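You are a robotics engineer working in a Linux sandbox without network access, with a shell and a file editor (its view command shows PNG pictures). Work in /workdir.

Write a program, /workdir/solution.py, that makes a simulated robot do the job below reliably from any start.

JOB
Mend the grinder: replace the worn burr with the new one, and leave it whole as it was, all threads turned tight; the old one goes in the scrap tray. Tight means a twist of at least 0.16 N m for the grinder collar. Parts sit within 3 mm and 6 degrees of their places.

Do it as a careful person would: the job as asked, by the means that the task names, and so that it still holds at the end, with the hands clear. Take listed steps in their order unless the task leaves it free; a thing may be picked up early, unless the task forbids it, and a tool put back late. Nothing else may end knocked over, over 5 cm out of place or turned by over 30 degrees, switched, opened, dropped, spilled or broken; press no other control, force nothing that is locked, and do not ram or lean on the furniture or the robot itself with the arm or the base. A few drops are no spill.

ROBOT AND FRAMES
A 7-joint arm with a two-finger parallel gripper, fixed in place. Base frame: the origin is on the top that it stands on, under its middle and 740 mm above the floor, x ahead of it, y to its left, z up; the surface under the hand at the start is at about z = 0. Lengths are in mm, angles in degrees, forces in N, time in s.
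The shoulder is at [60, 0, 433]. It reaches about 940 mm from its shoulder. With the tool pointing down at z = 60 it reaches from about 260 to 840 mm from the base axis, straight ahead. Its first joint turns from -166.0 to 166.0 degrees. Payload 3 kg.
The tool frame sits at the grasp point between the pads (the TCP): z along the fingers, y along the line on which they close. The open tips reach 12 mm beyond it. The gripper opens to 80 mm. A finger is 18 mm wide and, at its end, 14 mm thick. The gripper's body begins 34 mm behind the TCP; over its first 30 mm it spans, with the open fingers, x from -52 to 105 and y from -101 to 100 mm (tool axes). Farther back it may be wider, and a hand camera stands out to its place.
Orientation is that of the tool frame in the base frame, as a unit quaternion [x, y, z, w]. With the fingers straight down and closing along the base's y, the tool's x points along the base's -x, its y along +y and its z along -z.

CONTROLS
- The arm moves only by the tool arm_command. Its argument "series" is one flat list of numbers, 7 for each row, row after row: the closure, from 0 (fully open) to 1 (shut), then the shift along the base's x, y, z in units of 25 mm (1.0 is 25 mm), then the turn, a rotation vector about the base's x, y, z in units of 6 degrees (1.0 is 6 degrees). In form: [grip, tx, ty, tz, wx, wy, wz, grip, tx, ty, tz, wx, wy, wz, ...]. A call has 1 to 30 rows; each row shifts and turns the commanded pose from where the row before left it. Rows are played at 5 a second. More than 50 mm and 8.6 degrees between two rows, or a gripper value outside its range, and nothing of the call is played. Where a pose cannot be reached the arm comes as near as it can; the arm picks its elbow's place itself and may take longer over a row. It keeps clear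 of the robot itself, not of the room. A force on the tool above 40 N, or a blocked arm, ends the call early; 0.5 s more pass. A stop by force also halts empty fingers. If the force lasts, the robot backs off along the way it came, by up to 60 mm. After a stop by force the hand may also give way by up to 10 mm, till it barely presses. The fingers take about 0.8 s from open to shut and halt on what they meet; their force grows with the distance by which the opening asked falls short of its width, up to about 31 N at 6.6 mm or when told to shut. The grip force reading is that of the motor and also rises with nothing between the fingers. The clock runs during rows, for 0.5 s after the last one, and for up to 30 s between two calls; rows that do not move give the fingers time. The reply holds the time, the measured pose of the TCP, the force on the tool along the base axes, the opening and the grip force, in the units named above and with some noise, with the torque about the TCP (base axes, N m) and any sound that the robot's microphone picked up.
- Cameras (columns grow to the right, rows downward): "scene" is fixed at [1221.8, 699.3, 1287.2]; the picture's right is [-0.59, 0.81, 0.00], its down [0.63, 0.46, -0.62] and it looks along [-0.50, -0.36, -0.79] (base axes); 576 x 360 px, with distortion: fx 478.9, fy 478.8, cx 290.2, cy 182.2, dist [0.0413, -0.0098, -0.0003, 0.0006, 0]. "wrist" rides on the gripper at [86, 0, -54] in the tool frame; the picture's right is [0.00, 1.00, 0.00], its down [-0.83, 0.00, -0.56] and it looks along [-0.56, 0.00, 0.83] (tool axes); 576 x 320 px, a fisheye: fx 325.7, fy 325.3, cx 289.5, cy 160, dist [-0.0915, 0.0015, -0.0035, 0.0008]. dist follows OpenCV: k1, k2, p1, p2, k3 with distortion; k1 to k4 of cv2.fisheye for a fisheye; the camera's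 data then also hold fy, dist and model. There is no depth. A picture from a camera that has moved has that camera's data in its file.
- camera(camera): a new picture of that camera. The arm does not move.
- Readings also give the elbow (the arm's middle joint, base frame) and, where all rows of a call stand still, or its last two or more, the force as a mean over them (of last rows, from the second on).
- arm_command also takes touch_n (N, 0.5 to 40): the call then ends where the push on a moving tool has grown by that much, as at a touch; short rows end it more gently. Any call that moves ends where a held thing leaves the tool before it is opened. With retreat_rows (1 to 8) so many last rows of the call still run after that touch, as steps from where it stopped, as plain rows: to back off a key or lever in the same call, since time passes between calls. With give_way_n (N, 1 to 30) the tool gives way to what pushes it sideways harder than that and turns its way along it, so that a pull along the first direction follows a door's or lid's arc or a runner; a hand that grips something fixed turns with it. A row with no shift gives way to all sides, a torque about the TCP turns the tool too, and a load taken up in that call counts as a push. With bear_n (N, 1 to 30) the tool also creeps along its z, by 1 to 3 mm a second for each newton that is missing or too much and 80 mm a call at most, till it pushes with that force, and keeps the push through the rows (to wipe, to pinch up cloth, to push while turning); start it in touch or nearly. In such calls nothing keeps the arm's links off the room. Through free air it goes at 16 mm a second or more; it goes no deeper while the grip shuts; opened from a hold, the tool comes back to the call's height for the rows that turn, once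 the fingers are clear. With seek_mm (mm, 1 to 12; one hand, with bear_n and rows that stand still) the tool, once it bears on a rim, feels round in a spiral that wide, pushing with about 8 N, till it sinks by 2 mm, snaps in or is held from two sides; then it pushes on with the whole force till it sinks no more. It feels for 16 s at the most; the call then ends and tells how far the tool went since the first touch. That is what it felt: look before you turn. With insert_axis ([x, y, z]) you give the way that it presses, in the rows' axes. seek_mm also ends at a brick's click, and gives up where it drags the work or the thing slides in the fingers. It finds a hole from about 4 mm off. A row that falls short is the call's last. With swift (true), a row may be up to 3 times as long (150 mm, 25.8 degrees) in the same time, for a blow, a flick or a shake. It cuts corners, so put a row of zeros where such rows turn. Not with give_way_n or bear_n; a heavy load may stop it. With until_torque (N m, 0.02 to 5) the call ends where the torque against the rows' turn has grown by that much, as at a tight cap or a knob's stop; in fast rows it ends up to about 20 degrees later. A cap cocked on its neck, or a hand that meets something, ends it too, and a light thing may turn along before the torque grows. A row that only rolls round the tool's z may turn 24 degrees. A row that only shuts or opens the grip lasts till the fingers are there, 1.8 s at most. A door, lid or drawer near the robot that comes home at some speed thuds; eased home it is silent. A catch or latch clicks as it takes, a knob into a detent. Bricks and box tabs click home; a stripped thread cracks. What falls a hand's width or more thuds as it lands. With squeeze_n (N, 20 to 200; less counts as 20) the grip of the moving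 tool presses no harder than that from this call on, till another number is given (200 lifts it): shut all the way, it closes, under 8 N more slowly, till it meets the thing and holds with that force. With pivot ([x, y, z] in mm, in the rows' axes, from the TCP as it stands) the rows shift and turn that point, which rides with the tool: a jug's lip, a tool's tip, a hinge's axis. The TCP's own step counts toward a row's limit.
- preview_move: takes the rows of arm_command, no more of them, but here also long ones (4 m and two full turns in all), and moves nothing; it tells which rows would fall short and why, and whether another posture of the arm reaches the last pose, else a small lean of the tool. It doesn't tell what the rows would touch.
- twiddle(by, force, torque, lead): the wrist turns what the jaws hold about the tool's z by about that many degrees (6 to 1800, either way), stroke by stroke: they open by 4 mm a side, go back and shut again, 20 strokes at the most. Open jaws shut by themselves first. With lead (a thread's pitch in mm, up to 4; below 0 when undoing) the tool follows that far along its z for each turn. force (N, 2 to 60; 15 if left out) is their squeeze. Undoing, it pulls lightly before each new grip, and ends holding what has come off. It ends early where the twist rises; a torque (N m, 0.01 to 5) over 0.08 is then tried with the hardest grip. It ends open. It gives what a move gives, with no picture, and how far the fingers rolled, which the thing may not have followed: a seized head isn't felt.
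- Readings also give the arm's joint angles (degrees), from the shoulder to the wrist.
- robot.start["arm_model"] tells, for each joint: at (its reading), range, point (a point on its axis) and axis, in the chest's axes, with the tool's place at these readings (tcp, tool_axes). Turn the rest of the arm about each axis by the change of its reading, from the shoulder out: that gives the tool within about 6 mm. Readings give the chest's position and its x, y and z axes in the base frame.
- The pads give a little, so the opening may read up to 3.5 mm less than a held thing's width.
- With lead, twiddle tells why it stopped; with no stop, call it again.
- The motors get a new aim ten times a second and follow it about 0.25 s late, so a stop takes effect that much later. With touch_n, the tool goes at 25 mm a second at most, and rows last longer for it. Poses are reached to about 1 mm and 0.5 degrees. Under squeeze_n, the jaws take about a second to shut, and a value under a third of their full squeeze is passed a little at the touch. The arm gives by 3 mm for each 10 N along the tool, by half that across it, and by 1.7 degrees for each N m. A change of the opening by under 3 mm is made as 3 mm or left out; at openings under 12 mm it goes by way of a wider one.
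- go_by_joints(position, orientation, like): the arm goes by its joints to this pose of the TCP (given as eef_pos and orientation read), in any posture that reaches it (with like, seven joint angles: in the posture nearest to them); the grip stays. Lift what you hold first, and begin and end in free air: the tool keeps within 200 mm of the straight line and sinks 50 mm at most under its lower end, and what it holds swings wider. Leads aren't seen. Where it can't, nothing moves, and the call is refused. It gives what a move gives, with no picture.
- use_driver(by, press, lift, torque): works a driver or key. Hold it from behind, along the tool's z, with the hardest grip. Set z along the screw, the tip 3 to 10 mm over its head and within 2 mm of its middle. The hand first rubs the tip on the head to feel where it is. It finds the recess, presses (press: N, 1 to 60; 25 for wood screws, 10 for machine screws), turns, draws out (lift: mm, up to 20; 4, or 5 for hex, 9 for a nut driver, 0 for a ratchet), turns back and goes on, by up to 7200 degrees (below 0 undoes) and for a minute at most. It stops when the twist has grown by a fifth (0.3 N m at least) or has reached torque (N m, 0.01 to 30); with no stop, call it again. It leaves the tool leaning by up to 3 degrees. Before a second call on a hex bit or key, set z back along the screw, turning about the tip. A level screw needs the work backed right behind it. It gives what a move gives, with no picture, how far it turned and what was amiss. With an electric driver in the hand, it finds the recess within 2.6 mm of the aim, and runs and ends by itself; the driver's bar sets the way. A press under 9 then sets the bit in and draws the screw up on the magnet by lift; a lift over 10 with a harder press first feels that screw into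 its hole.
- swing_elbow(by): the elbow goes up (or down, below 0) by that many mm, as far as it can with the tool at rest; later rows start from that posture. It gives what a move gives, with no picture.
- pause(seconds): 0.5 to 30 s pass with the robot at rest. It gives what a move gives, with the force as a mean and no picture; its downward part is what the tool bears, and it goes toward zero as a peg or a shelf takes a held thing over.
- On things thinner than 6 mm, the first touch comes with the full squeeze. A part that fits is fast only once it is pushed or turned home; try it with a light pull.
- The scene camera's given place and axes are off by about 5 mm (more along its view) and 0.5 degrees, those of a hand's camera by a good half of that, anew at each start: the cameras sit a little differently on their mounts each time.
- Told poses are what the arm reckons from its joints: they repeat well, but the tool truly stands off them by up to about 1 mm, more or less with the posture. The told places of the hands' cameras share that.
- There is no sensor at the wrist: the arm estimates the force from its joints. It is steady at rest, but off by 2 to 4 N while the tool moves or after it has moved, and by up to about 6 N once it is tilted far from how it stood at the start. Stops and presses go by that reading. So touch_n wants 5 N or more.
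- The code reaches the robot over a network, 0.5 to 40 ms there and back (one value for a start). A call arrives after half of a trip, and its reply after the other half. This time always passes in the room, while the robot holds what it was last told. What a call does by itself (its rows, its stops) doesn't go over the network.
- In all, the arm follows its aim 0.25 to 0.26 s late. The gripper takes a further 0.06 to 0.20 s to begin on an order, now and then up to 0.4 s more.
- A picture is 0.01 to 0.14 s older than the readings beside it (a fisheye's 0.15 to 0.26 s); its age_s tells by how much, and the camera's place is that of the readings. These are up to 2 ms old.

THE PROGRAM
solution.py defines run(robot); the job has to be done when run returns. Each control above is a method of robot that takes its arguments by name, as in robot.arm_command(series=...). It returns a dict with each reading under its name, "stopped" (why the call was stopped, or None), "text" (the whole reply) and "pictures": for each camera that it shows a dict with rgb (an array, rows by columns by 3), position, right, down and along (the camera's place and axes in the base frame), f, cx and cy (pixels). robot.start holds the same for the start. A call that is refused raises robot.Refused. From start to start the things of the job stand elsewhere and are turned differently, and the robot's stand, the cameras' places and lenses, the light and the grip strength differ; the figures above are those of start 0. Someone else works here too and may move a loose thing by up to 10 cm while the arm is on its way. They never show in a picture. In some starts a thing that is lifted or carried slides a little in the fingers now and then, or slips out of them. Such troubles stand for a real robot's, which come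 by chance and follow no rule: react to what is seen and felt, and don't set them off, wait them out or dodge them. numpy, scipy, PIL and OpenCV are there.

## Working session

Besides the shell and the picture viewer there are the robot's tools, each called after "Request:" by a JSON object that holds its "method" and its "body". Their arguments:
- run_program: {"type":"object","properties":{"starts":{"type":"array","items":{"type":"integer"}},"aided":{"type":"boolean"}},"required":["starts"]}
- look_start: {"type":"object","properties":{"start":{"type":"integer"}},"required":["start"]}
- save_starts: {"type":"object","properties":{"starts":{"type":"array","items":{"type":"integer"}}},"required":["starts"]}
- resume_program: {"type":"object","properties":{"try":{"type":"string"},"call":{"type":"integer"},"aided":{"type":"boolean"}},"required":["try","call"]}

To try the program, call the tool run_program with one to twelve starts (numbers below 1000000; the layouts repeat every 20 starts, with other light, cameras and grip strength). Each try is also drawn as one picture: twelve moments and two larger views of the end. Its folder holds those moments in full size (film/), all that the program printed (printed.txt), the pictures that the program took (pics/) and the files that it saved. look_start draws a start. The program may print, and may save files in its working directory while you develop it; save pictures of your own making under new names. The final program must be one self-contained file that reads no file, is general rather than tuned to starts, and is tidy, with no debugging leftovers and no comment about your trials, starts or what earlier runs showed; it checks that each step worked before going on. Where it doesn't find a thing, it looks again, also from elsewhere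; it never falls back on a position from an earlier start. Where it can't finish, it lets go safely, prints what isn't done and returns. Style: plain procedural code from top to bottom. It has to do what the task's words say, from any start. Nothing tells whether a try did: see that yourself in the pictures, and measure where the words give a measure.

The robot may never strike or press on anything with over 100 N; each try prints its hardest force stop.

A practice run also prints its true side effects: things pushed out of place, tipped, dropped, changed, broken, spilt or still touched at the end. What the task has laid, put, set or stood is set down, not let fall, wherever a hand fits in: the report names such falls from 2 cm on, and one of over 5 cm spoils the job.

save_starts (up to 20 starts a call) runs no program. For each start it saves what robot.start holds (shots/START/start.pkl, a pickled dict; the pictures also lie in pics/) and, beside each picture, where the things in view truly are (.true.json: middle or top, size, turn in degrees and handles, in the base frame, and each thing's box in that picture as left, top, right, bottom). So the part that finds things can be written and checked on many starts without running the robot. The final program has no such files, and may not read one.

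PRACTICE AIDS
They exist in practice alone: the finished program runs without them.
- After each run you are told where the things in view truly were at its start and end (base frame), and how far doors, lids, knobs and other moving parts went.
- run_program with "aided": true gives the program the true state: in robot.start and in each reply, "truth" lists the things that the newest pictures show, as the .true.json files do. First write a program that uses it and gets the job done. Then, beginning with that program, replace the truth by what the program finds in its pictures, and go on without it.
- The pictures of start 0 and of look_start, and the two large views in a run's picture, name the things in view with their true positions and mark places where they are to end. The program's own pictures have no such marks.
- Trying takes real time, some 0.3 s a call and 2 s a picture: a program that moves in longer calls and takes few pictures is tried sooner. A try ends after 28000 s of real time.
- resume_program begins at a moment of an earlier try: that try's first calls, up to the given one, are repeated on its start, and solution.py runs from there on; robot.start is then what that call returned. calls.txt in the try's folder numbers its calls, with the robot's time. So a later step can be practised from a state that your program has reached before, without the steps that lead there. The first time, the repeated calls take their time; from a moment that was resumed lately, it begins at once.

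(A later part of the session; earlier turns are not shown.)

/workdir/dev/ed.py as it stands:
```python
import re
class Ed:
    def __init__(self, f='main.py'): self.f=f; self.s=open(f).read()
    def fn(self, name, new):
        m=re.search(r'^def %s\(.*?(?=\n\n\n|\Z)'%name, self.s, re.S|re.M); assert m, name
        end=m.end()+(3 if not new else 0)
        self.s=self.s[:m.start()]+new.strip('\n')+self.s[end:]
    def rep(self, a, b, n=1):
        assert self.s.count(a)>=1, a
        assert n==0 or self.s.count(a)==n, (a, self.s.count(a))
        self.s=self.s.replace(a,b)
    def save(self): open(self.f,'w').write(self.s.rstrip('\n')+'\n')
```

```bash
cd /workdir/dev && wc -l main.py shim.py off.py ed.py && sed -n 1,420p main.py
```

```text
 1172 main.py
   68 shim.py
   27 off.py
   12 ed.py
 1279 total
"""Replaces the worn burr of a coffee grinder.

The grinder is taken apart from the top, the worn burr is laid in the scrap tray, and the stack is
built up again on the new burr. Every part is found by fitting its outline to the hand camera's picture.
A pose of the tool is [x, y, z, yaw, pitch, roll], with zero angles for fingers straight down.
"""
import cv2
import numpy as np
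from scipy import ndimage
from scipy.optimize import least_squares
from scipy.spatial.transform import Rotation

UP = np.array([0.0, 0.0, 1.0])
FLAT = np.array([1.0, 1.0, 0.0])
DOWN = Rotation.from_quat([0, 1, 0, 0])
SHOULDER = np.array([60.0, 0.0, 433.0])
CAMERA_AT = np.array([86.0, 0.0, -54.0])
HAND_BODY = np.array([(x, y, z) for x in (-52, -10, 35) for y in range(-100, 101, 25) for z in (-34, -100)]
                     + [(x, y, z) for x in (70, 105) for y in (-35, 0, 35) for z in (-34, -80)])
ARM_SPHERES = np.array([(0, 0, 55), (0, 80, 55), (-75, 80, 45), (-150, 50, 55), (-230, 0, 65)])  # along joints 5 and 6; radius
TWISTS = np.array([0, 0, 1, 0, 1, 0, 0])  # the joints that take the arm out of its plane
SURVEY_HEIGHT = 480
ROUTE_HEIGHT = 340
HOVER = 38
TRAY_FLOOR = 4
GRINDER_TOP = 106
THREAD_PITCH = 2.0
THREAD_LENGTH = 6.0
TIGHT_TORQUE = 0.4
LYING_TILT = 67.5  # a hopper that has tipped over rests on its neck and its bowl
LYING_FOOT = 16

# profile: (radius, height) corners of the turned part; edges: the corners that show as lines;
# face: a circle on its top, whose warmth and brightness lie in the given ranges relative to the bench;
# home: height of its foot in the grinder; sunk: how much of it is hidden there; over: the part that centres it there;
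# hold, side: where the TCP grips it; width: the opening then; open: the opening to go round it.
DARK = dict(warmth=(-9, -1.0), brightness=(-9, -0.2))
STEEL = dict(warmth=(-9, -0.9), brightness=(-1.2, 9))
BURR = dict(profile=[(15, 0.6), (21, 0.6), (21, 22.8), (19.8, 24), (16.5, 24), (14.9, 22.3)], edges=[1, 2, 5],
            face=(18, 24), home=105, sunk=14, over='seat', hold=28.5, side=0, width=41, open=62)
PARTS = {
    'lid': dict(DARK, profile=[(0, 0), (42, 0), (42, 7), (46.8, 7), (47, 9.6), (45.5, 11), (11, 11.4), (11, 27.5), (9.5, 29), (0, 29)],
                edges=[3, 4, 6, 7], face=(30, 11), home=224, over='hopper', hold=25, side=0, width=21, open=50),
    'hopper': dict(profile=[(12, -0.6), (15.9, -0.6), (15.9, 12), (25.2, 12), (25, 31.8), (46.2, 64), (46.2, 87), (43.7, 87),
                            (43.7, 64.3), (22.5, 32.2), (12, 24)],
                   edges=[1, 3, 4, 5, 6, 7, 8, 9], face=(17, 28), warmth=(-9, 0.3), brightness=(-9, -0.5),
                   home=143, sunk=13, over='collar', hold=81, side=44.8, width=2.5, open=24),
    'collar': dict(DARK, profile=[(25, 0), (28.9, 0.2), (29, 46.1), (28, 47), (18, 47), (16.5, 45.7), (16.5, 33), (25, 33)],
                   edges=[1, 2, 5], face=(23, 47), home=109, over='ring', hold=39, side=0, width=57, open=80),
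    'ring': dict(profile=[(11, 0), (14.5, 0), (14.5, 5.6), (22.6, 5.6), (22.6, 15.2), (21.7, 16), (13, 16), (11, 14)],
                 edges=[3, 4, 7], face=(17, 16), warmth=(-9, -0.8), brightness=(0.2, 9),
                 home=124, over='new burr', hold=15, side=0, width=44.5, open=66),
    'worn burr': dict(BURR, warmth=(-0.9, 9), brightness=(-9, -0.8)),
    'new burr': dict(BURR, **STEEL),
    'seat': dict(BURR, **STEEL, profile=[(22.1, 0), (24.3, 0), (24.3, 13.8), (22.1, 13.4)], edges=[2, 3], face=(23.2, 14), sunk=0),
}
SPIGOT_GRIP = dict(hold=2, side=0, width=31.5, open=58)

state = {}


class Setback(Exception):
    """A step went wrong in a way that another attempt may mend."""


class Stuck(Exception):
    """The job cannot be finished."""


# ---------------------------------------------------------------- geometry

def unit(v):
    return v / np.maximum(np.linalg.norm(v, axis=-1, keepdims=True), 1e-9)


def apart(a, b):
    return np.linalg.norm(a[..., :2] - b[..., :2], axis=-1)


def azimuth(point):
    return heading(point[..., :3] - SHOULDER)


def outward(point):
    return unit((point[..., :3] - SHOULDER) * FLAT)


def lean(axis):
    return np.degrees(np.arccos(np.clip(axis[2], -1, 1)))


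def heading(direction):
    return np.degrees(np.arctan2(direction[..., 1], direction[..., 0]))


def lying_axis(degrees):
    return Rotation.from_euler('yz', [LYING_TILT, degrees], degrees=True).apply(UP)


def circle(radius, z, count=16):
    a = np.arange(count) * 2 * np.pi / count
    return np.stack([radius * np.cos(a), radius * np.sin(a), z + 0 * a], 1)


def plane_grid(centre, half, z, step):
    span = np.arange(-half, half + step / 2, step)
    x, y = np.meshgrid(centre[0] + span, centre[1] + span)
    return np.stack([x, y, z + 0 * x], -1)


def turn_between(a, b):
    across = np.cross(a, b)
    return Rotation.from_rotvec(unit(across) * np.arctan2(np.linalg.norm(across), a @ b))


def orientation(pose):
    return Rotation.from_euler('ZYX', np.array(pose)[..., 3:], degrees=True) * DOWN


def make_pose(point, rotation, near_yaw):
    angles = (rotation * DOWN.inv()).as_euler('ZYX', degrees=True)
    angles[0] += 360 * np.round((near_yaw - angles[0]) / 360)
    return np.array([*point, *angles])


def shifted(pose, by):
    return pose + np.array([*by, 0, 0, 0])


def backed(pose, distance):
    return shifted(pose, orientation(pose).apply([0, 0, -distance]))


def size(name):
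    """Radius and height of a part."""
    return np.max(PARTS[name]['profile'], 0)


# ---------------------------------------------------------------- pictures

def camera_frame(pic, mount=None):
    """Place and axes of a camera; for the hand's camera with the measured error of its mount."""
    if pic['model'] != 'fisheye':
        return pic['position'], pic['axes']
    mount = state['mount'] if mount is None else mount
    turn = Rotation.from_rotvec(mount[3:], degrees=True).as_matrix()
    return pic['position'] + mount[:3] @ pic['axes'], turn @ pic['axes']


def project(pic, points, mount=None):
    eye, axes = camera_frame(pic, mount)
    x, y, z = np.moveaxis((points - eye) @ axes.T, -1, 0)
    k = pic['dist']
    if pic['model'] == 'fisheye':
        rho = np.maximum(np.hypot(x, y), 1e-9)
        angle = np.arctan2(rho, z)
        q = np.minimum(angle, 1.3) ** 2
        scale = angle * (1 + q * (k[0] + q * (k[1] + q * (k[2] + q * k[3])))) / rho
    else:
        z = np.maximum(z, 1e-3)
        q = np.minimum((x * x + y * y) / z ** 2, 1)
        scale = (1 + q * (k[0] + q * (k[1] + q * k[4]))) / z
    return np.stack([pic['f'] * x * scale + pic['cx'], pic['fy'] * y * scale + pic['cy']], -1)


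def sample(image, uv, outside=np.nan):
    flat = uv.reshape(-1, 2)
    rows = np.resize(flat, (len(flat) // 1000 + 1, 1000, 2)).astype(np.float32)
    found = cv2.remap(image, rows, None, cv2.INTER_LINEAR, borderValue=[outside] * 4)
    return found.reshape(-1, *image.shape[2:])[:len(flat)].reshape(*uv.shape[:-1], *image.shape[2:])


def share(pic, mask, points):
    """The share of each set of points that falls on the mask."""
    return sample(np.float32(mask), project(pic, points), 0).mean(-1)


def prepare(picture, reading):
    """A picture with its linear light, its colours relative to the bench's wood, and the hand's state."""
    pic = dict(picture, position=np.array(picture['position'], float), tcp=np.array(reading['eef_pos'], float),
               tool=Rotation.from_quat(reading['orientation']).as_matrix(), opening=reading['opening'])
    u, _, vt = np.linalg.svd(np.array([pic['right'], pic['down'], pic['along']], float))
    pic['axes'] = u @ vt
    pic['light'] = cv2.GaussianBlur((pic['rgb'].astype(np.float32) / 255) ** 2.2, (0, 0), 0.6)
    red, green, blue = np.moveaxis(np.log(cv2.GaussianBlur(pic['light'], (0, 0), 0.8) + 0.002), -1, 0)
    colours = np.stack([red - green, green - blue, green], -1)
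    if pic['model'] not in state['wood']:
        brown = ((colours > [0.35, 0.5, -4]) & (colours < [1.2, 1.8, 0])).all(-1)
        state['wood'][pic['model']] = np.median(colours[brown], 0) if brown.any() else np.array([0.7, 1.0, -2.0])
    wood = state['wood'][pic['model']]
    woody = (np.abs(colours - wood) < [0.2, 0.25, 2]).all(-1)
    pic['tint'] = colours - np.float32(np.median(colours[woody], 0) if woody.mean() > 0.03 else wood)
    return pic


def is_wood(pic):
    red, yellow, bright = np.moveaxis(pic['tint'], -1, 0)
    return (np.abs(red) < 0.3) & (np.abs(yellow) < 0.55) & (bright > -1.8) & (red + yellow > -0.6)


def is_red(pic):
    return (pic['tint'][..., 0] > 0.6) & (pic['tint'][..., 1] < -0.3)


def is_yellow(pic):
    red, yellow, bright = np.moveaxis(pic['tint'], -1, 0)
    return (yellow > 0.45 + 1.5 * np.maximum(red, 0)) & (red < 0.3) & (bright > -1.5)


def is_dark(pic):
    red, yellow, bright = np.moveaxis(pic['tint'], -1, 0)
    return (red + yellow < -1.1) & (bright < -0.7)


def behind_fingers(pic, points):
    local = (points - pic['tcp']) @ pic['tool']
    hidden = np.zeros(points.shape[:-1], bool)
    for x in (-11, 0, 11):
        part = (CAMERA_AT[0] - x) / np.maximum(CAMERA_AT[0] - local[..., 0], 1e-3)
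        y = np.abs(local[..., 1]) * part - pic['opening'] / 2
        z = CAMERA_AT[2] + (local[..., 2] - CAMERA_AT[2]) * part
        hidden |= (part < 1) & (z < 15) & (y > -3) & (y < 20 + 1.5 * np.maximum(5 - z, 0))
    return hidden


# ---------------------------------------------------------------- finding the parts in a picture

def part_frame(pic, foot, axis):
    """Axes of a part, z along its axis and x towards the camera, and the camera's place in them."""
    eye = camera_frame(pic)[0] - foot
    x = unit(eye - (eye @ axis) * axis)
    axes = np.array([x, np.cross(axis, x), axis])
    return axes, axes @ eye


def outline(name, eye):
    """The lines that a part shows to an eye in its own frame: points, tangents and corner numbers (-1 on a flank)."""
    profile = np.array(PARTS[name]['profile'], float)
    points, tangents, corners = [], [], []
    for i in PARTS[name]['edges']:
        ring = circle(*profile[i], int(2.5 * profile[i, 0]))
        points.append(ring)
        tangents.append(unit(np.cross(UP, ring)))
        corners += [i] * len(ring)
    for start, end in zip(profile, profile[1:]):
        dr, dz = end - start
        cosine = (start[0] + dr / max(dz, 1e-6) * (eye[2] - start[1])) / eye[0]
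        if dz > 6 and abs(cosine) < 1:
            r, z = np.linspace(start, end, int(dz / 2.5) + 2)[1:-1].T
            for sine in np.sqrt(1 - cosine ** 2) * np.array([-1, 1]):
                points.append(np.stack([r * cosine, r * sine, z], 1))
                tangents.append(np.tile(unit(np.array([dr * cosine, dr * sine, dz])), (len(r), 1)))
                corners += [-1] * len(r)
    points, tangents = np.vstack(points), np.vstack(tangents)
    solid = cv2.fillPoly(np.zeros((400, 200), np.uint8), [np.int32(np.round(profile * 4 + [0, 8]))], 1)
    solid = cv2.erode(solid, np.ones((3, 3)))
    rays = points[:, None] + unit(eye - points)[:, None] * np.arange(1.0, 100)[:, None]
    r = np.minimum(np.hypot(rays[..., 0], rays[..., 1]) * 4 + 0.5, 199).astype(int)
    z = np.clip(rays[..., 2] * 4 + 8.5, 0, 399).astype(int)
    seen = ~solid[z, r].any(1)
    return points[seen], tangents[seen], np.array(corners)[seen]


def find_edges(pic, points, tangents, reach):
    """The picture's nearest clear edge across each point: its pixel, normal and weight, and whether it is in view."""
    uv = project(pic, points)
    along = unit(project(pic, points + 0.5 * tangents) - uv)
    normal = along[:, ::-1] * [1, -1]
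    steps = np.arange(-reach - 1, reach + 1.01, 0.5)
    strip = uv[:, None, None] + steps[:, None, None] * normal[:, None, None] + np.arange(-2, 3)[:, None] * along[:, None, None]
    light = sample(pic['light'], strip).mean(2)
    in_view = np.isfinite(light).all((1, 2)) & ~behind_fingers(pic, points)
    light = np.nan_to_num(light)
    slope = np.sqrt(((light[:, 2:] - light[:, :-2]) ** 2).mean(2))
    left, mid, right = slope[:, :-2], slope[:, 1:-1], slope[:, 2:]
    peaks = np.where((mid >= left) & (mid > right), mid / (light[:, 2:-2].mean(2) + 0.01), 0)
    best = np.argmax(np.sqrt(peaks) * np.exp(-0.7 * (steps[2:-2] / reach) ** 2), 1)
    left, mid, right, strength = (values[np.arange(len(uv)), best] for values in (left, mid, right, peaks))
    shift = steps[2:-2][best] + 0.25 * np.clip((right - left) / np.maximum(2 * mid - left - right, 1e-6), -1, 1)
    return uv + shift[:, None] * normal, normal, np.minimum(strength / 0.12, 1) * in_view, in_view


def fit_part(pic, name, foot, axis=UP, slack=(5, 5, 0, 0, 0, 0), reaches=(3, 2, 2), frame=np.eye(3)):
    """Pulls a part's outline onto the picture's edges; slack is how freely it shifts along and turns about the frame's axes."""
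    middle = size(name)[1] / 2
    hidden = PARTS[name].get('sunk', 0) - abs(foot[2] - PARTS[name]['home'])

    def moved(x):
        shift, turn = (x * slack).reshape(2, 3) @ frame.T
        turned = Rotation.from_rotvec(turn, degrees=True).apply(axis)
        return foot + shift + middle * (axis - turned), turned

    def misses(x):
        place, turned = moved(x)
        return ((project(pic, local @ part_frame(pic, place, turned)[0] + place) - uv) * normal).sum(1)

    x = np.zeros(6)
    for reach in reaches:
        axes, eye = part_frame(pic, *moved(x))
        local, tangents, _ = outline(name, eye)
        local, tangents = local[local[:, 2] >= hidden], tangents[local[:, 2] >= hidden]
        uv, normal, weight, in_view = find_edges(pic, local @ axes + moved(x)[0], tangents @ axes, reach)
        miss = misses(x)
        slopes = np.array([(misses(x + 1e-3 * e) - miss) / 1e-3 if s else 0 * miss for e, s in zip(np.eye(6), slack)])
        for _ in range(3):
            trust = slopes * weight / (1 + (3 * miss / reach) ** 2) / 4
            step = np.linalg.solve(trust @ slopes.T + np.eye(6), trust @ miss + x)
            x, miss = x - step, miss - step @ slopes
    match = (weight * np.exp(-0.5 * miss ** 2)).sum() / max(in_view.sum(), 0.4 * len(in_view))
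    return dict(foot=moved(x)[0], axis=moved(x)[1], match=match)


def best_fit(fits, least=0):
    """The fit that matches best, or None if none matches that well."""
    return max((fit for fit in fits if fit and fit['match'] >= least), key=lambda fit: fit['match'], default=None)


def has_colour(pic, name, foot):
    part = PARTS[name]
    red, yellow, bright = np.median(np.nan_to_num(sample(pic['tint'], project(pic, foot + circle(*part['face'], 32)))), 0)
    return part['warmth'][0] < red + yellow < part['warmth'][1] and part['brightness'][0] < bright < part['brightness'][1]


def circle_scores(pic, name, foot, half, step):
    """How well the circles of an upright part agree with the picture at each place of a square round foot."""
    axes, eye = part_frame(pic, foot, UP)
    local, _, corners = outline(name, eye)
    rim = int(50 / step)
    total = 0
    for i in PARTS[name]['edges']:
        grid = plane_grid(foot, half + rim * step, foot[2] + PARTS[name]['profile'][i][1], step)
        view = cv2.GaussianBlur(sample(pic['light'], project(pic, grid)), (0, 0), 1.0)
        dy, dx = np.gradient(np.log(view + 0.01), axis=(0, 1))
        slope = np.nan_to_num(((dx + 1j * dy) ** 2).mean(2))
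        slope /= np.abs(slope) + 0.004 * step ** 2
        x, y, _ = (local[corners == i] @ axes).T
        kernel = np.zeros((2 * rim + 1, 2 * rim + 1), complex)
        np.add.at(kernel, (np.round(y / step).astype(int) + rim, np.round(x / step).astype(int) + rim), np.exp(2j * np.arctan2(y, x)))
        total = total + sum(cv2.filter2D(np.float32(side(slope)), -1, np.float32(side(kernel))) for side in (np.real, np.imag))
    return total[rim:-rim, rim:-rim] / (corners >= 0).sum()


def likely_places(pic, name, foot, half):
    """The places at the height of foot and within half of it where the circles and colour of an upright part show best."""
    step = 0.5 if half <= 30 else 1.0 if half <= 200 else 2.0
    scores = circle_scores(pic, name, foot, half, step)
    peaks = (scores == ndimage.maximum_filter(scores, 7)) & (scores > 0.3)
    places = plane_grid(foot, half, foot[2], step)[peaks][np.argsort(-scores[peaks])]
    return [place for place in places[:60] if has_colour(pic, name, place)][:4]


def find_upright(pic, name, foot, half):
    """The part standing at the height of foot and within half of it, or None."""
    return best_fit([fit_part(pic, name, place) for place in likely_places(pic, name, foot, half)], 0.55)


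def find_leaning(pic, name, foot, axis):
    """The part near the given pose, free to have risen and leant, or None."""
    fit = fit_part(pic, name, foot, axis, (4, 4, 4, 5, 5, 0), (8, 5, 3, 2, 2))
    if fit['match'] < 0.7:
        shifts = [np.zeros(3), 5 * UP, -5 * UP, *circle(5, 0, 4)]
        axes = [axis, *unit(axis + circle(0.2, 0, 4))]
        top = foot + size(name)[1] * axis
        fit = best_fit([fit] + [fit_part(pic, name, top + shift - size(name)[1] * other, other, (6, 6, 6, 10, 10, 0), (12, 8, 5, 3, 2, 2))
                                for shift in shifts for other in axes])
    return best_fit([fit], 0.5)


def find_lying(pic, near, half):
    """The hopper on its side, or None. It is tried wherever a black neck and a smoky bowl seem to lie on the wood."""
    grid = plane_grid(near, half, 25, 3)
    grey = np.clip(-sample(pic['tint'], project(pic, grid), 0)[..., :2].sum(-1), 0, 1.2)
    smoky = np.clip(2 - 4 * np.abs(grey - 0.6), 0, 1)
    axes, scores = [lying_axis(degrees) for degrees in range(0, 360, 12)], []
    for axis in axes:
        along, across = np.moveaxis(plane_grid((0, 0), 78, 0, 3) @ unit(np.array([axis * FLAT, np.cross(UP, axis)])).T, -1, 0)
        neck = (np.abs(along - 15) < 15) & (np.abs(across) < 13)
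        bowl = (np.abs(along - 58) < 18) & (np.abs(across) < 22)
        around = (along < 15) & (np.abs(np.hypot(along - 10, across) - 37) < 5)
        scores.append(cv2.filter2D(grey, -1, neck / neck.sum() - around / around.sum()) + cv2.filter2D(smoky, -1, bowl / bowl.sum()))
    scores = np.array(scores)
    peaks = scores == ndimage.maximum_filter(scores, (3, 7, 7))
    return best_fit([fit_part(pic, 'hopper', grid[row, column] * FLAT + LYING_FOOT * UP, axes[i], (6, 6, 0, 0, 0, 10), (14, 10, 6, 4, 3, 2))
                     for i, row, column in np.argwhere(peaks)[np.argsort(-scores[peaks])][:40]], 0.58)


def calibrate(pics, foot):
    """Finds the error of the hand camera's mount from views of the lid, and returns the lid's place."""
    def misses(x):
        found = [((project(pic, rim + [*x[6:], foot[2]], x[:6]) - uv) * normal).sum(1) * weight for pic, rim, uv, normal, weight in views]
        return np.concatenate([*found, x[:3] / 2, x[3:6] / 0.2])

    for _ in range(2):
        views = []
        for pic in pics:
            fit = best_fit([fit_part(pic, 'lid', foot + shift, UP, (6, 6, 4, 0, 0, 0), (12, 8, 5, 3, 2)) for shift in (0, *circle(4, 0, 3))])
            if fit['match'] > 0.5:
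                axes, eye = part_frame(pic, fit['foot'], UP)
                local, tangents, corners = outline('lid', eye)
                rim, tangents = local[corners >= 0] @ axes, tangents[corners >= 0] @ axes
                uv, normal, weight, _ = find_edges(pic, rim + fit['foot'], tangents, 2)
                miss = np.linalg.norm(project(pic, rim + fit['foot']) - uv, axis=1)
                views.append((pic, rim, uv, normal, np.sqrt(weight / (1 + 4 * miss ** 2))))
        if len(views) < len(pics) - 2:
            raise Setback('the lid was not seen in enough views')
        x = least_squares(misses, [*state['mount'], *foot[:2]]).x
        state['mount'], foot = x[:6], np.array([*x[6:], foot[2]])
    return foot


def guess_grinder(pic):
    """Places where a red box shows under a dark neck and a round dark lid, the likeliest first."""
    grid = plane_grid(SHOULDER, 800, 0, 10)
    red = share(pic, is_red(pic), grid[..., None, :] + np.vstack([circle(45, z, 12) for z in (40, 65, 90)]))
    lid = share(pic, is_dark(pic), grid[..., None, :] + np.vstack([circle(36, 235), circle(15, 235, 6), circle(15, 140, 6)]))
    beside = share(pic, is_dark(pic), grid[..., None, :] + circle(64, 235))
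    score = np.minimum(red / 0.3, 1) * lid ** 2 * (1 - 0.7 * beside)
    peaks = (score == ndimage.maximum_filter(score, 15)) & (score > 0.05)
    return list(grid[peaks][np.argsort(-score[peaks])][:3])
```

```bash
cd /workdir/dev && sed -n 420,800p main.py
```

```text
def find_tray(pic, near, half):
    """The yellow tray's middle, points along its walls and the share of it that shows, or None."""
    grid = plane_grid(near, half, 20, 2)
    yellow = np.uint8(sample(np.float32(is_yellow(pic)), project(pic, grid), 0) > 0.5)
    labels, count = ndimage.label(ndimage.binary_opening(yellow, iterations=2))
    if not count:
        return None
    points = grid[labels == 1 + np.argmax(np.bincount(labels.ravel())[1:])]
    box = cv2.minAreaRect(np.float32(points[:, :2]))
    corners, shown = cv2.boxPoints(box), np.prod(box[1]) / (140 * 120)
    walls = np.linspace(corners, np.roll(corners, 1, 0), 20).reshape(-1, 2)
    return dict(middle=np.array([*box[0], TRAY_FLOOR]), walls=walls, shown=shown) if 0.15 < shown < 1.8 else None


# ---------------------------------------------------------------- the arm

def arm_chain(joints):
    """For rows of joint angles: points on the joints' axes and the TCP; the joints' axes and the tool's."""
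    model = state['arm']
    points = np.tile(np.vstack([model['point'], model['tcp']]) + SHOULDER * UP, (len(joints), 1, 1))
    axes = np.tile(np.vstack([model['axis'], model['tool_axes']]), (len(joints), 1, 1))
    for i in range(7):
        turn = Rotation.from_rotvec(axes[:, i] * (model['at'][i] - joints[:, i, None]), degrees=True).as_matrix()
        points[:, i + 1:] = points[:, i, None] + (points[:, i + 1:] - points[:, i, None]) @ turn
        axes[:, i + 1:] = axes[:, i + 1:] @ turn
    return points, axes


def solve_joints(poses):
    """Joint angles for the poses, with the elbow up and the arm little twisted; and whether the arm gets there."""
    joints = [0, 35, 0, 125, 0, 35, 0] + azimuth(poses)[:, None] * [1, 0, 0, 0, 0, 0, 1] - poses[:, 3:4] * np.eye(7)[6]
    wanted = orientation(poses)
    for pull in np.geomspace(1e-1, 1e-5, 16):
        points, axes = arm_chain(joints)
        turn = wanted * Rotation.from_matrix(axes[:, 7:])
        miss = np.hstack([(poses[:, :3] - points[:, 7]) / 5, turn.as_rotvec(degrees=True)])
        slopes = np.concatenate([np.cross(axes[:, :7], points[:, 7:] - points[:, :7]) * np.pi / 900, axes[:, :7]], 2)
        normal = slopes @ slopes.transpose(0, 2, 1) + pull * np.diag(TWISTS + 0.1)
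        step = np.linalg.solve(normal, slopes @ miss[..., None] - (pull * TWISTS * joints)[..., None])[..., 0]
        joints = joints + step / np.maximum(np.abs(step).max(1, keepdims=True) / 20, 1)
    low, high = np.transpose(state['arm']['range'])
    return joints, (np.abs(miss).max(1) < 0.5) & ((joints > low + 3) & (joints < high - 3)).all(1)


def within_reach(poses):
    """The poses, moved away from the robot or towards it as far as the elbow needs; and their joint angles."""
    poses = poses.copy()
    for _ in range(20):
        joints = solve_joints(poses)[0]
        push = 10.0 * (joints[:, 3] > 171) - 20.0 * (joints[:, 3] < 32)
        if not push.any():
            break
        poses[:, :3] += push[:, None] * outward(poses)
    return poses, joints


def wrist_bend(joints):
    """How far the wrist is bent in the arm's plane. Near zero, any sideways move would twist the forearm right round."""
    return joints[..., 5] * np.cos(np.radians(joints[..., 4]))


# ---------------------------------------------------------------- the room round the hand

def grinder_centre():
    return state['where']['seat']['foot'] * FLAT


def in_grinder(place):
    return apart(place['foot'], grinder_centre()) < 40 and place['foot'][2] > 95


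def map_bench(pics):
    """Maps the bench: a cell is no higher than the lowest point over it behind which a camera sees wood.

    The far rim of the bench counts as high, since a wall may stand there.
    """
    centre = grinder_centre()
    grid = plane_grid(centre, 640, 0, 10)
    heights = np.full(grid.shape[:2], 300.0)
    for pic in pics:
        clear = cv2.erode(np.float32(is_wood(pic) | is_yellow(pic)), np.ones((2, 2)))
        for z in (0, 15, 30, 50, 70, 90, 110, 130, 160, 190, 220, 260):
            heights[(sample(clear, project(pic, grid + z * UP), 0) > 0.9) & (heights > z)] = z
    hull = cv2.convexHull(np.argwhere(ndimage.binary_opening(heights == 0, iterations=3))[:, ::-1].astype(np.int32))
    bench = cv2.fillConvexPoly(np.zeros(heights.shape, np.uint8), hull, 1) > 0
    heights[~ndimage.binary_erosion(bench, iterations=2)] = 0
    heights[apart(grid, state['where']['new burr']['foot']) < 40] = 0
    grinder = apart(grid, centre) < 135
    heights[grinder] = np.minimum(heights[grinder], 110)
    plate = (np.abs(grid[..., :2] - [-18, 40]) < [175, 178]).all(-1)
    heights[plate] = 100
    heights[apart(grid, SHOULDER) < 85] = 300
    inland = 10 * ndimage.distance_transform_edt(bench)
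    far_rim = (apart(grid, centre) > 470) & (inland < 170) & ~plate
    heights[far_rim] = 300
    state.update(grid=grid, heights=heights, inland=inland)


def obstacle_heights(without):
    grid, heights = state['grid'], state['heights'].copy()
    columns, rows = np.clip(np.round((state['tray']['walls'] - grid[0, 0, :2]) / 10).astype(int), 0, len(grid) - 1).T
    heights[rows, columns] = np.maximum(heights[rows, columns], 28)
    for radius, top in ((60, GRINDER_TOP), (26, 119)):
        under = apart(grid, grinder_centre()) < radius
        heights[under] = np.maximum(heights[under], top)
    for name, place in state['where'].items():
        if name not in (without, state['held'], 'seat'):
            radius, height = size(name)
            middle = place['foot'] + place['axis'] * height / 2
            upright, sideways = abs(place['axis'][2]), np.linalg.norm(place['axis'][:2])
            under = apart(grid, middle) < radius + 3 + height / 4 * sideways
            heights[under] = np.maximum(heights[under], middle[2] + upright * height / 2 + radius * sideways)
    return heights


def distance_field(without=None):
    """Distances to the mapped things, below zero inside them."""
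    solid = obstacle_heights(without)[..., None] > 10 * np.arange(46) + 3
    return np.where(solid, 4 - 10 * ndimage.distance_transform_edt(solid), 10 * ndimage.distance_transform_edt(~solid) - 6)


def hand_spheres(opening):
    """Spheres [x, y, z, radius] in the tool's frame that cover the hand, its camera and what it holds."""
    spheres = [(*point, 0) for point in HAND_BODY]
    spheres += [(0, side * (opening / 2 + out), z, 10) for side in (-1, 1) for out, z in ((7, 2), (22, -22))]
    spheres += [(0, 0, z, 55) for z in (-130, -200)]
    if state['held']:
        foot, axis = state['in_hand']
        turn = turn_between(UP, axis)
        for r, z in PARTS[state['held']]['profile']:
            spheres += [(*point, 0) for point in turn.apply(circle(r, z, 8)) + foot]
    return np.array(spheres, float)


def clearances(field, poses, joints, opening):
    """For each pose, the distances from the mapped things to the spheres of the hand, wrist and forearm."""
    spheres = hand_spheres(opening)
    hand = spheres[:, :3] @ orientation(poses).as_matrix().transpose(0, 2, 1)
    points, axes = arm_chain(joints)
    arm = points[:, 5, None] - points[:, 7, None] + ARM_SPHERES[:, :2] @ axes[:, 4:6]
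    leeway = [arm @ Rotation.from_rotvec(turn * axes[:, 6], degrees=True).as_matrix() for turn in (-15, 15)]
    cells = (poses[:, None, :3] + np.hstack([hand, *leeway]) - state['grid'][0, 0])[..., [1, 0, 2]] / 10
    distances = ndimage.map_coordinates(field, np.moveaxis(cells, -1, 0), order=1, mode='nearest')
    return distances - np.r_[spheres[:, 3], ARM_SPHERES[:, 2], ARM_SPHERES[:, 2]]


# ---------------------------------------------------------------- moving

def measured_pose():
    reply = state['reply']
    point = np.array(reply['eef_pos'], float)
    return make_pose(point, Rotation.from_quat(reply['orientation']), azimuth(point) - reply['joint angles'][6])


def held_place():
    pose = measured_pose()
    foot, axis = state['in_hand']
    return pose[:3] + orientation(pose).apply(foot), orientation(pose).apply(axis)


def record_grip(foot, axis):
    pose = measured_pose()
    state['in_hand'] = orientation(pose).inv().apply([foot - pose[:3], axis])


def lose_part():
    name, foot = state['held'], held_place()[0]
    landing = dict(foot=foot, axis=UP, fell=True)
    landing['foot'] = grinder_centre() + resting_height(name) * UP if in_grinder(landing) else foot * FLAT
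    state['where'][name].update(landing)
    state['held'] = None
    raise Setback(f'the {name} slipped out of the fingers')


def note(reply):
    """Keeps the readings, and raises a setback if the held part has left the fingers."""
    state['reply'] = reply
    if state['held'] and reply['opening'] < max(state['grip']['width'] - 8, 0.5):
        lose_part()
    return reply


def rows_through(waypoints, step, turn):
    poses = [measured_pose()]
    for pose in waypoints:
        change = pose - poses[-1]
        count = int(np.ceil(max(np.linalg.norm(change[:3]) / step, np.abs(change[3:]).sum() / turn, 1)))
        poses += list(np.linspace(poses[-1], pose, count + 1)[1:])
    poses = np.array(poses)
    turns = (orientation(poses[1:]) * orientation(poses[:-1]).inv()).as_rotvec(degrees=True)
    return np.column_stack([np.full(len(turns), state['closure']), np.diff(poses[:, :3], axis=0) / 25, turns / 6])


def move(robot, *waypoints, step=25, turn=8, rest=0, **limits):
    """Moves the tool straight through the waypoints; tells whether it got there without a stop."""
    rows = rows_through(waypoints + waypoints[-1:] * rest, step, turn)
    for first in range(0, len(rows), 30):
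        reply = note(robot.arm_command(series=rows[first:first + 30].ravel().tolist(), **limits))
        if reply['stopped'] or 'out of reach' in reply['text']:
            return False
    return True


def rise(robot, by, **limits):
    return move(robot, shifted(measured_pose(), by * UP), **limits)


def back_off(robot, by):
    return move(robot, within_reach(backed(measured_pose(), by)[None])[0][0], step=8)


def set_opening(robot, opening):
    state['closure'] = 1 - opening / 80
    return note(robot.arm_command(series=[state['closure'], 0, 0, 0, 0, 0, 0]))['opening']


def route(goal, room):
    """Waypoints round the robot's base to over the goal, raised wherever something is in the way or the wrist is too straight."""
    ends = np.array([measured_pose(), goal])
    count = int(max(apart(*ends) / 25, np.abs(ends[0] - ends[1])[3:].max() / 8)) + 2
    poses = np.linspace(*ends, count)
    bearing, radius = np.radians(np.linspace(*azimuth(ends), count)), np.linspace(*apart(ends, SHOULDER), count)
    poses[:, :2] = SHOULDER[:2] + np.stack([radius * np.cos(bearing), radius * np.sin(bearing)], 1)
    sideways = np.ptp(azimuth(ends)) > 3 or np.ptp(orientation(ends).apply(UP), axis=0).max() > 0.06
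    poses, joints = within_reach(poses)
    if 'grid' in state:
        field, opening = distance_field(), max(state['reply']['opening'], 80 * (1 - state['closure']))
        near_ends = clearances(field, ends, joints[[0, -1]], opening).min(1) + 0.5 * apart(poses[:, None], ends) - 3
        margin = np.minimum(room, near_ends.min(1))
        for _ in range(40):
            low = (clearances(field, poses, joints, opening).min(1) < margin) | sideways & (wrist_bend(joints) < 15)
            low &= poses[:, 2] < ROUTE_HEIGHT
            if not low.any():
                break
            heights = poses[:, 2] + 12 * low
            poses[:, 2] = np.minimum(np.maximum.accumulate(heights), np.maximum.accumulate(heights[::-1])[::-1])
            poses, joints = within_reach(poses)
    return poses


def straighten(robot):
    """Brings the elbow back into the arm's plane, out of which it drifts on the way round the base. The tool stays."""
    pose, drifted = measured_pose(), np.array(state['reply']['joint angles'])
    straight = solve_joints(pose[None])[0][0]
    steps = int(np.abs((straight - drifted) * TWISTS).max() + 14) // 20
    if wrist_bend(straight) > 12 and wrist_bend(drifted) > 0:
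        for like in np.linspace(drifted, straight, steps + 1)[1:]:
            try:
                note(robot.go_by_joints(position=pose[:3].tolist(), orientation=orientation(pose).as_quat().tolist(), like=like.tolist()))
            except robot.Refused:
                return


def travel(robot, goal):
    """Takes the tool to the goal over all that is in the way; after a stop, once more, higher and by feel."""
    for room, limits in ((25, dict(step=20 if state['held'] else 25)), (120, dict(touch_n=12))):
        waypoints = route(goal, room)
        for leg in np.array_split(waypoints, 1 + np.ptp(azimuth(waypoints)) // 35):
            if not move(robot, *leg, **limits):
                break
            straighten(robot)
        else:
            if move(robot, goal, rest=1, **limits):
                return
        back_off(robot, 50)
    raise Setback('the hand did not get through')


def choose_pose(name, poses, costs):
    """The number of the best pose for taking or leaving a part: in reach, with room, untwisted and unlike those that failed."""
    joints, reached = solve_joints(poses)
    lowest = (poses[:, None, 2] + orientation(poses).as_matrix()[:, 2] @ HAND_BODY.T).min(1)
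    usable = reached & solve_joints(poses + HOVER * np.eye(6)[2])[1] & (lowest > 5)
    if not usable.any():
        raise Setback(f'the place of the {name} is out of reach')
    room = clearances(distance_field(name), poses, joints, PARTS[name]['open'])
    for wanted, weight in ((15, 1.5), (50, 0.2)):
        costs = costs + weight * np.linalg.norm(np.maximum(wanted - room, 0), 4, axis=1)
    costs += np.abs(joints[:, 4]) * np.where(joints[:, 5] > 20, 0.1, 1.5)
    for failed in state['failed']:
        turn = np.degrees((orientation(poses) * orientation(failed).inv()).magnitude())
        costs += 30 * np.exp(-(apart(poses, failed) / 70) ** 2 - (turn / 30) ** 2)
    best = np.argmin(np.where(usable, costs, np.inf))
    state['chosen'] = poses[best]
    return best


def take_picture(robot, camera='wrist'):
    return prepare(robot.camera(camera=camera)['pictures'][camera], state['reply'])


def look_from(robot, pose):
    state['closure'] = 1 if state['held'] else 0
    travel(robot, within_reach(pose[None])[0][0])
    return take_picture(robot)


def overview_pose(point, height, turn):
    """A pose with the fingers down that has the point in view, as far as the arm comfortably gets there."""
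    yaw = azimuth(point) + turn
    over = point + orientation([0, 0, 0, yaw, 0, 0]).apply([40, 0, 0])
    place = SHOULDER * FLAT + outward(over) * np.clip(apart(over, SHOULDER), 330, 680) + height * UP
    return np.array([*place, yaw, 0, 0])


# ---------------------------------------------------------------- getting to know the bench

def find_grinder(robot):
    """Looks for the lid from above, where the scene camera suggests it and round the hand's own place."""
    here = measured_pose()[:3] * FLAT
    for turn in (-75, 5, 90, 170):
        for guess in guess_grinder(take_picture(robot, 'scene')) + [here]:
            pic = look_from(robot, overview_pose(guess, SURVEY_HEIGHT, turn))
            lid = find_upright(pic, 'lid', guess * FLAT + PARTS['lid']['home'] * UP, 300)
            if lid:
                return lid['foot']
    raise Stuck('the grinder was not found')


def survey(robot):
    """Finds the grinder, the tray and the new burr, maps the bench and calibrates the hand's camera."""
    state['mount'] = np.zeros(6)
    rise(robot, SURVEY_HEIGHT - measured_pose()[2])
    lid = find_grinder(robot)
    wide = [look_from(robot, overview_pose(lid, SURVEY_HEIGHT, turn)) for turn in (-75, 5, 90, 170)]
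    lid = calibrate(wide, lid)
    near = [look_from(robot, np.array([*lid[:2], height, azimuth(lid) + turn, 0, 0]))
            for height, turn in ((320, 135), (320, -45), (320, 45), (272, 45))]
    lid = calibrate(wide + near, lid)
    if fit_part(near[-1], 'lid', lid)['match'] < 0.5:
        raise Setback('the views of the grinder do not agree')
    state['yaw'] = azimuth(lid) + 45
    state['where'] = {name: dict(foot=lid * FLAT + part['home'] * UP, axis=UP, yaw=state['yaw'], fell=False)
                      for name, part in PARTS.items()}
    pics = wide + [take_picture(robot, 'scene')]
    burrs, trays = [], []
    for aside in (None, *circle(150, 0, 4)):
        if aside is not None:
            rise(robot, SURVEY_HEIGHT - measured_pose()[2])
            wide = [look_from(robot, overview_pose(lid + aside, SURVEY_HEIGHT, turn)) for turn in (-45, 135)]
        burrs += filter(None, [find_upright(pic, 'new burr', lid * FLAT, 460) for pic in wide])
        trays += filter(None, [find_tray(pic, lid, 600) for pic in wide])
        if burrs and trays:
            state['where']['new burr'].update(best_fit(burrs))
            state['tray'] = min(trays, key=lambda tray: abs(tray['shown'] - 1.1))
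            return map_bench(pics)
    raise Stuck('the scrap tray was not found' if burrs else 'the new burr was not found')


# ---------------------------------------------------------------- finding a part again

def resting_height(name):
    """The height at which a part comes to rest when it is put into the grinder."""
    return PARTS[name]['home'] + (THREAD_LENGTH if name == 'collar' else 0)


def is_lying(place):
    return lean(place['axis']) > 45


def plausible(name, fit):
    """Whether a fit is borne by the grinder, the tray or the bench, and is not at the place of another part."""
    foot = fit['foot']
    if apart(foot, grinder_centre()) < 25:
        return foot[2] > PARTS[name]['home'] - 4
    if foot[2] > 40:
        return apart(foot, grinder_centre()) < 100
    if foot[2] == TRAY_FLOOR and apart(foot, state['tray']['middle']) > 80:
        return False
    return foot[2] > -3 and all(apart(foot, place['foot']) > 25 for other, place in state['where'].items()
                                if other != name and not in_grinder(place))


def find_in_grinder(pic, name, half):
    """The part at its height in the grinder, unless it clearly sits higher up; or None."""
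    place = state['where'][name]
    fit = best_fit([find_upright(pic, name, place['foot'] * FLAT + z * UP, half) for z in {PARTS[name]['home'], resting_height(name)}])
    free = find_leaning(pic, name, (fit or place)['foot'], (fit or place)['axis'])
    if free and (not fit or free['foot'][2] > fit['foot'][2] + 1.8 and free['match'] > fit['match'] + 0.04):
```

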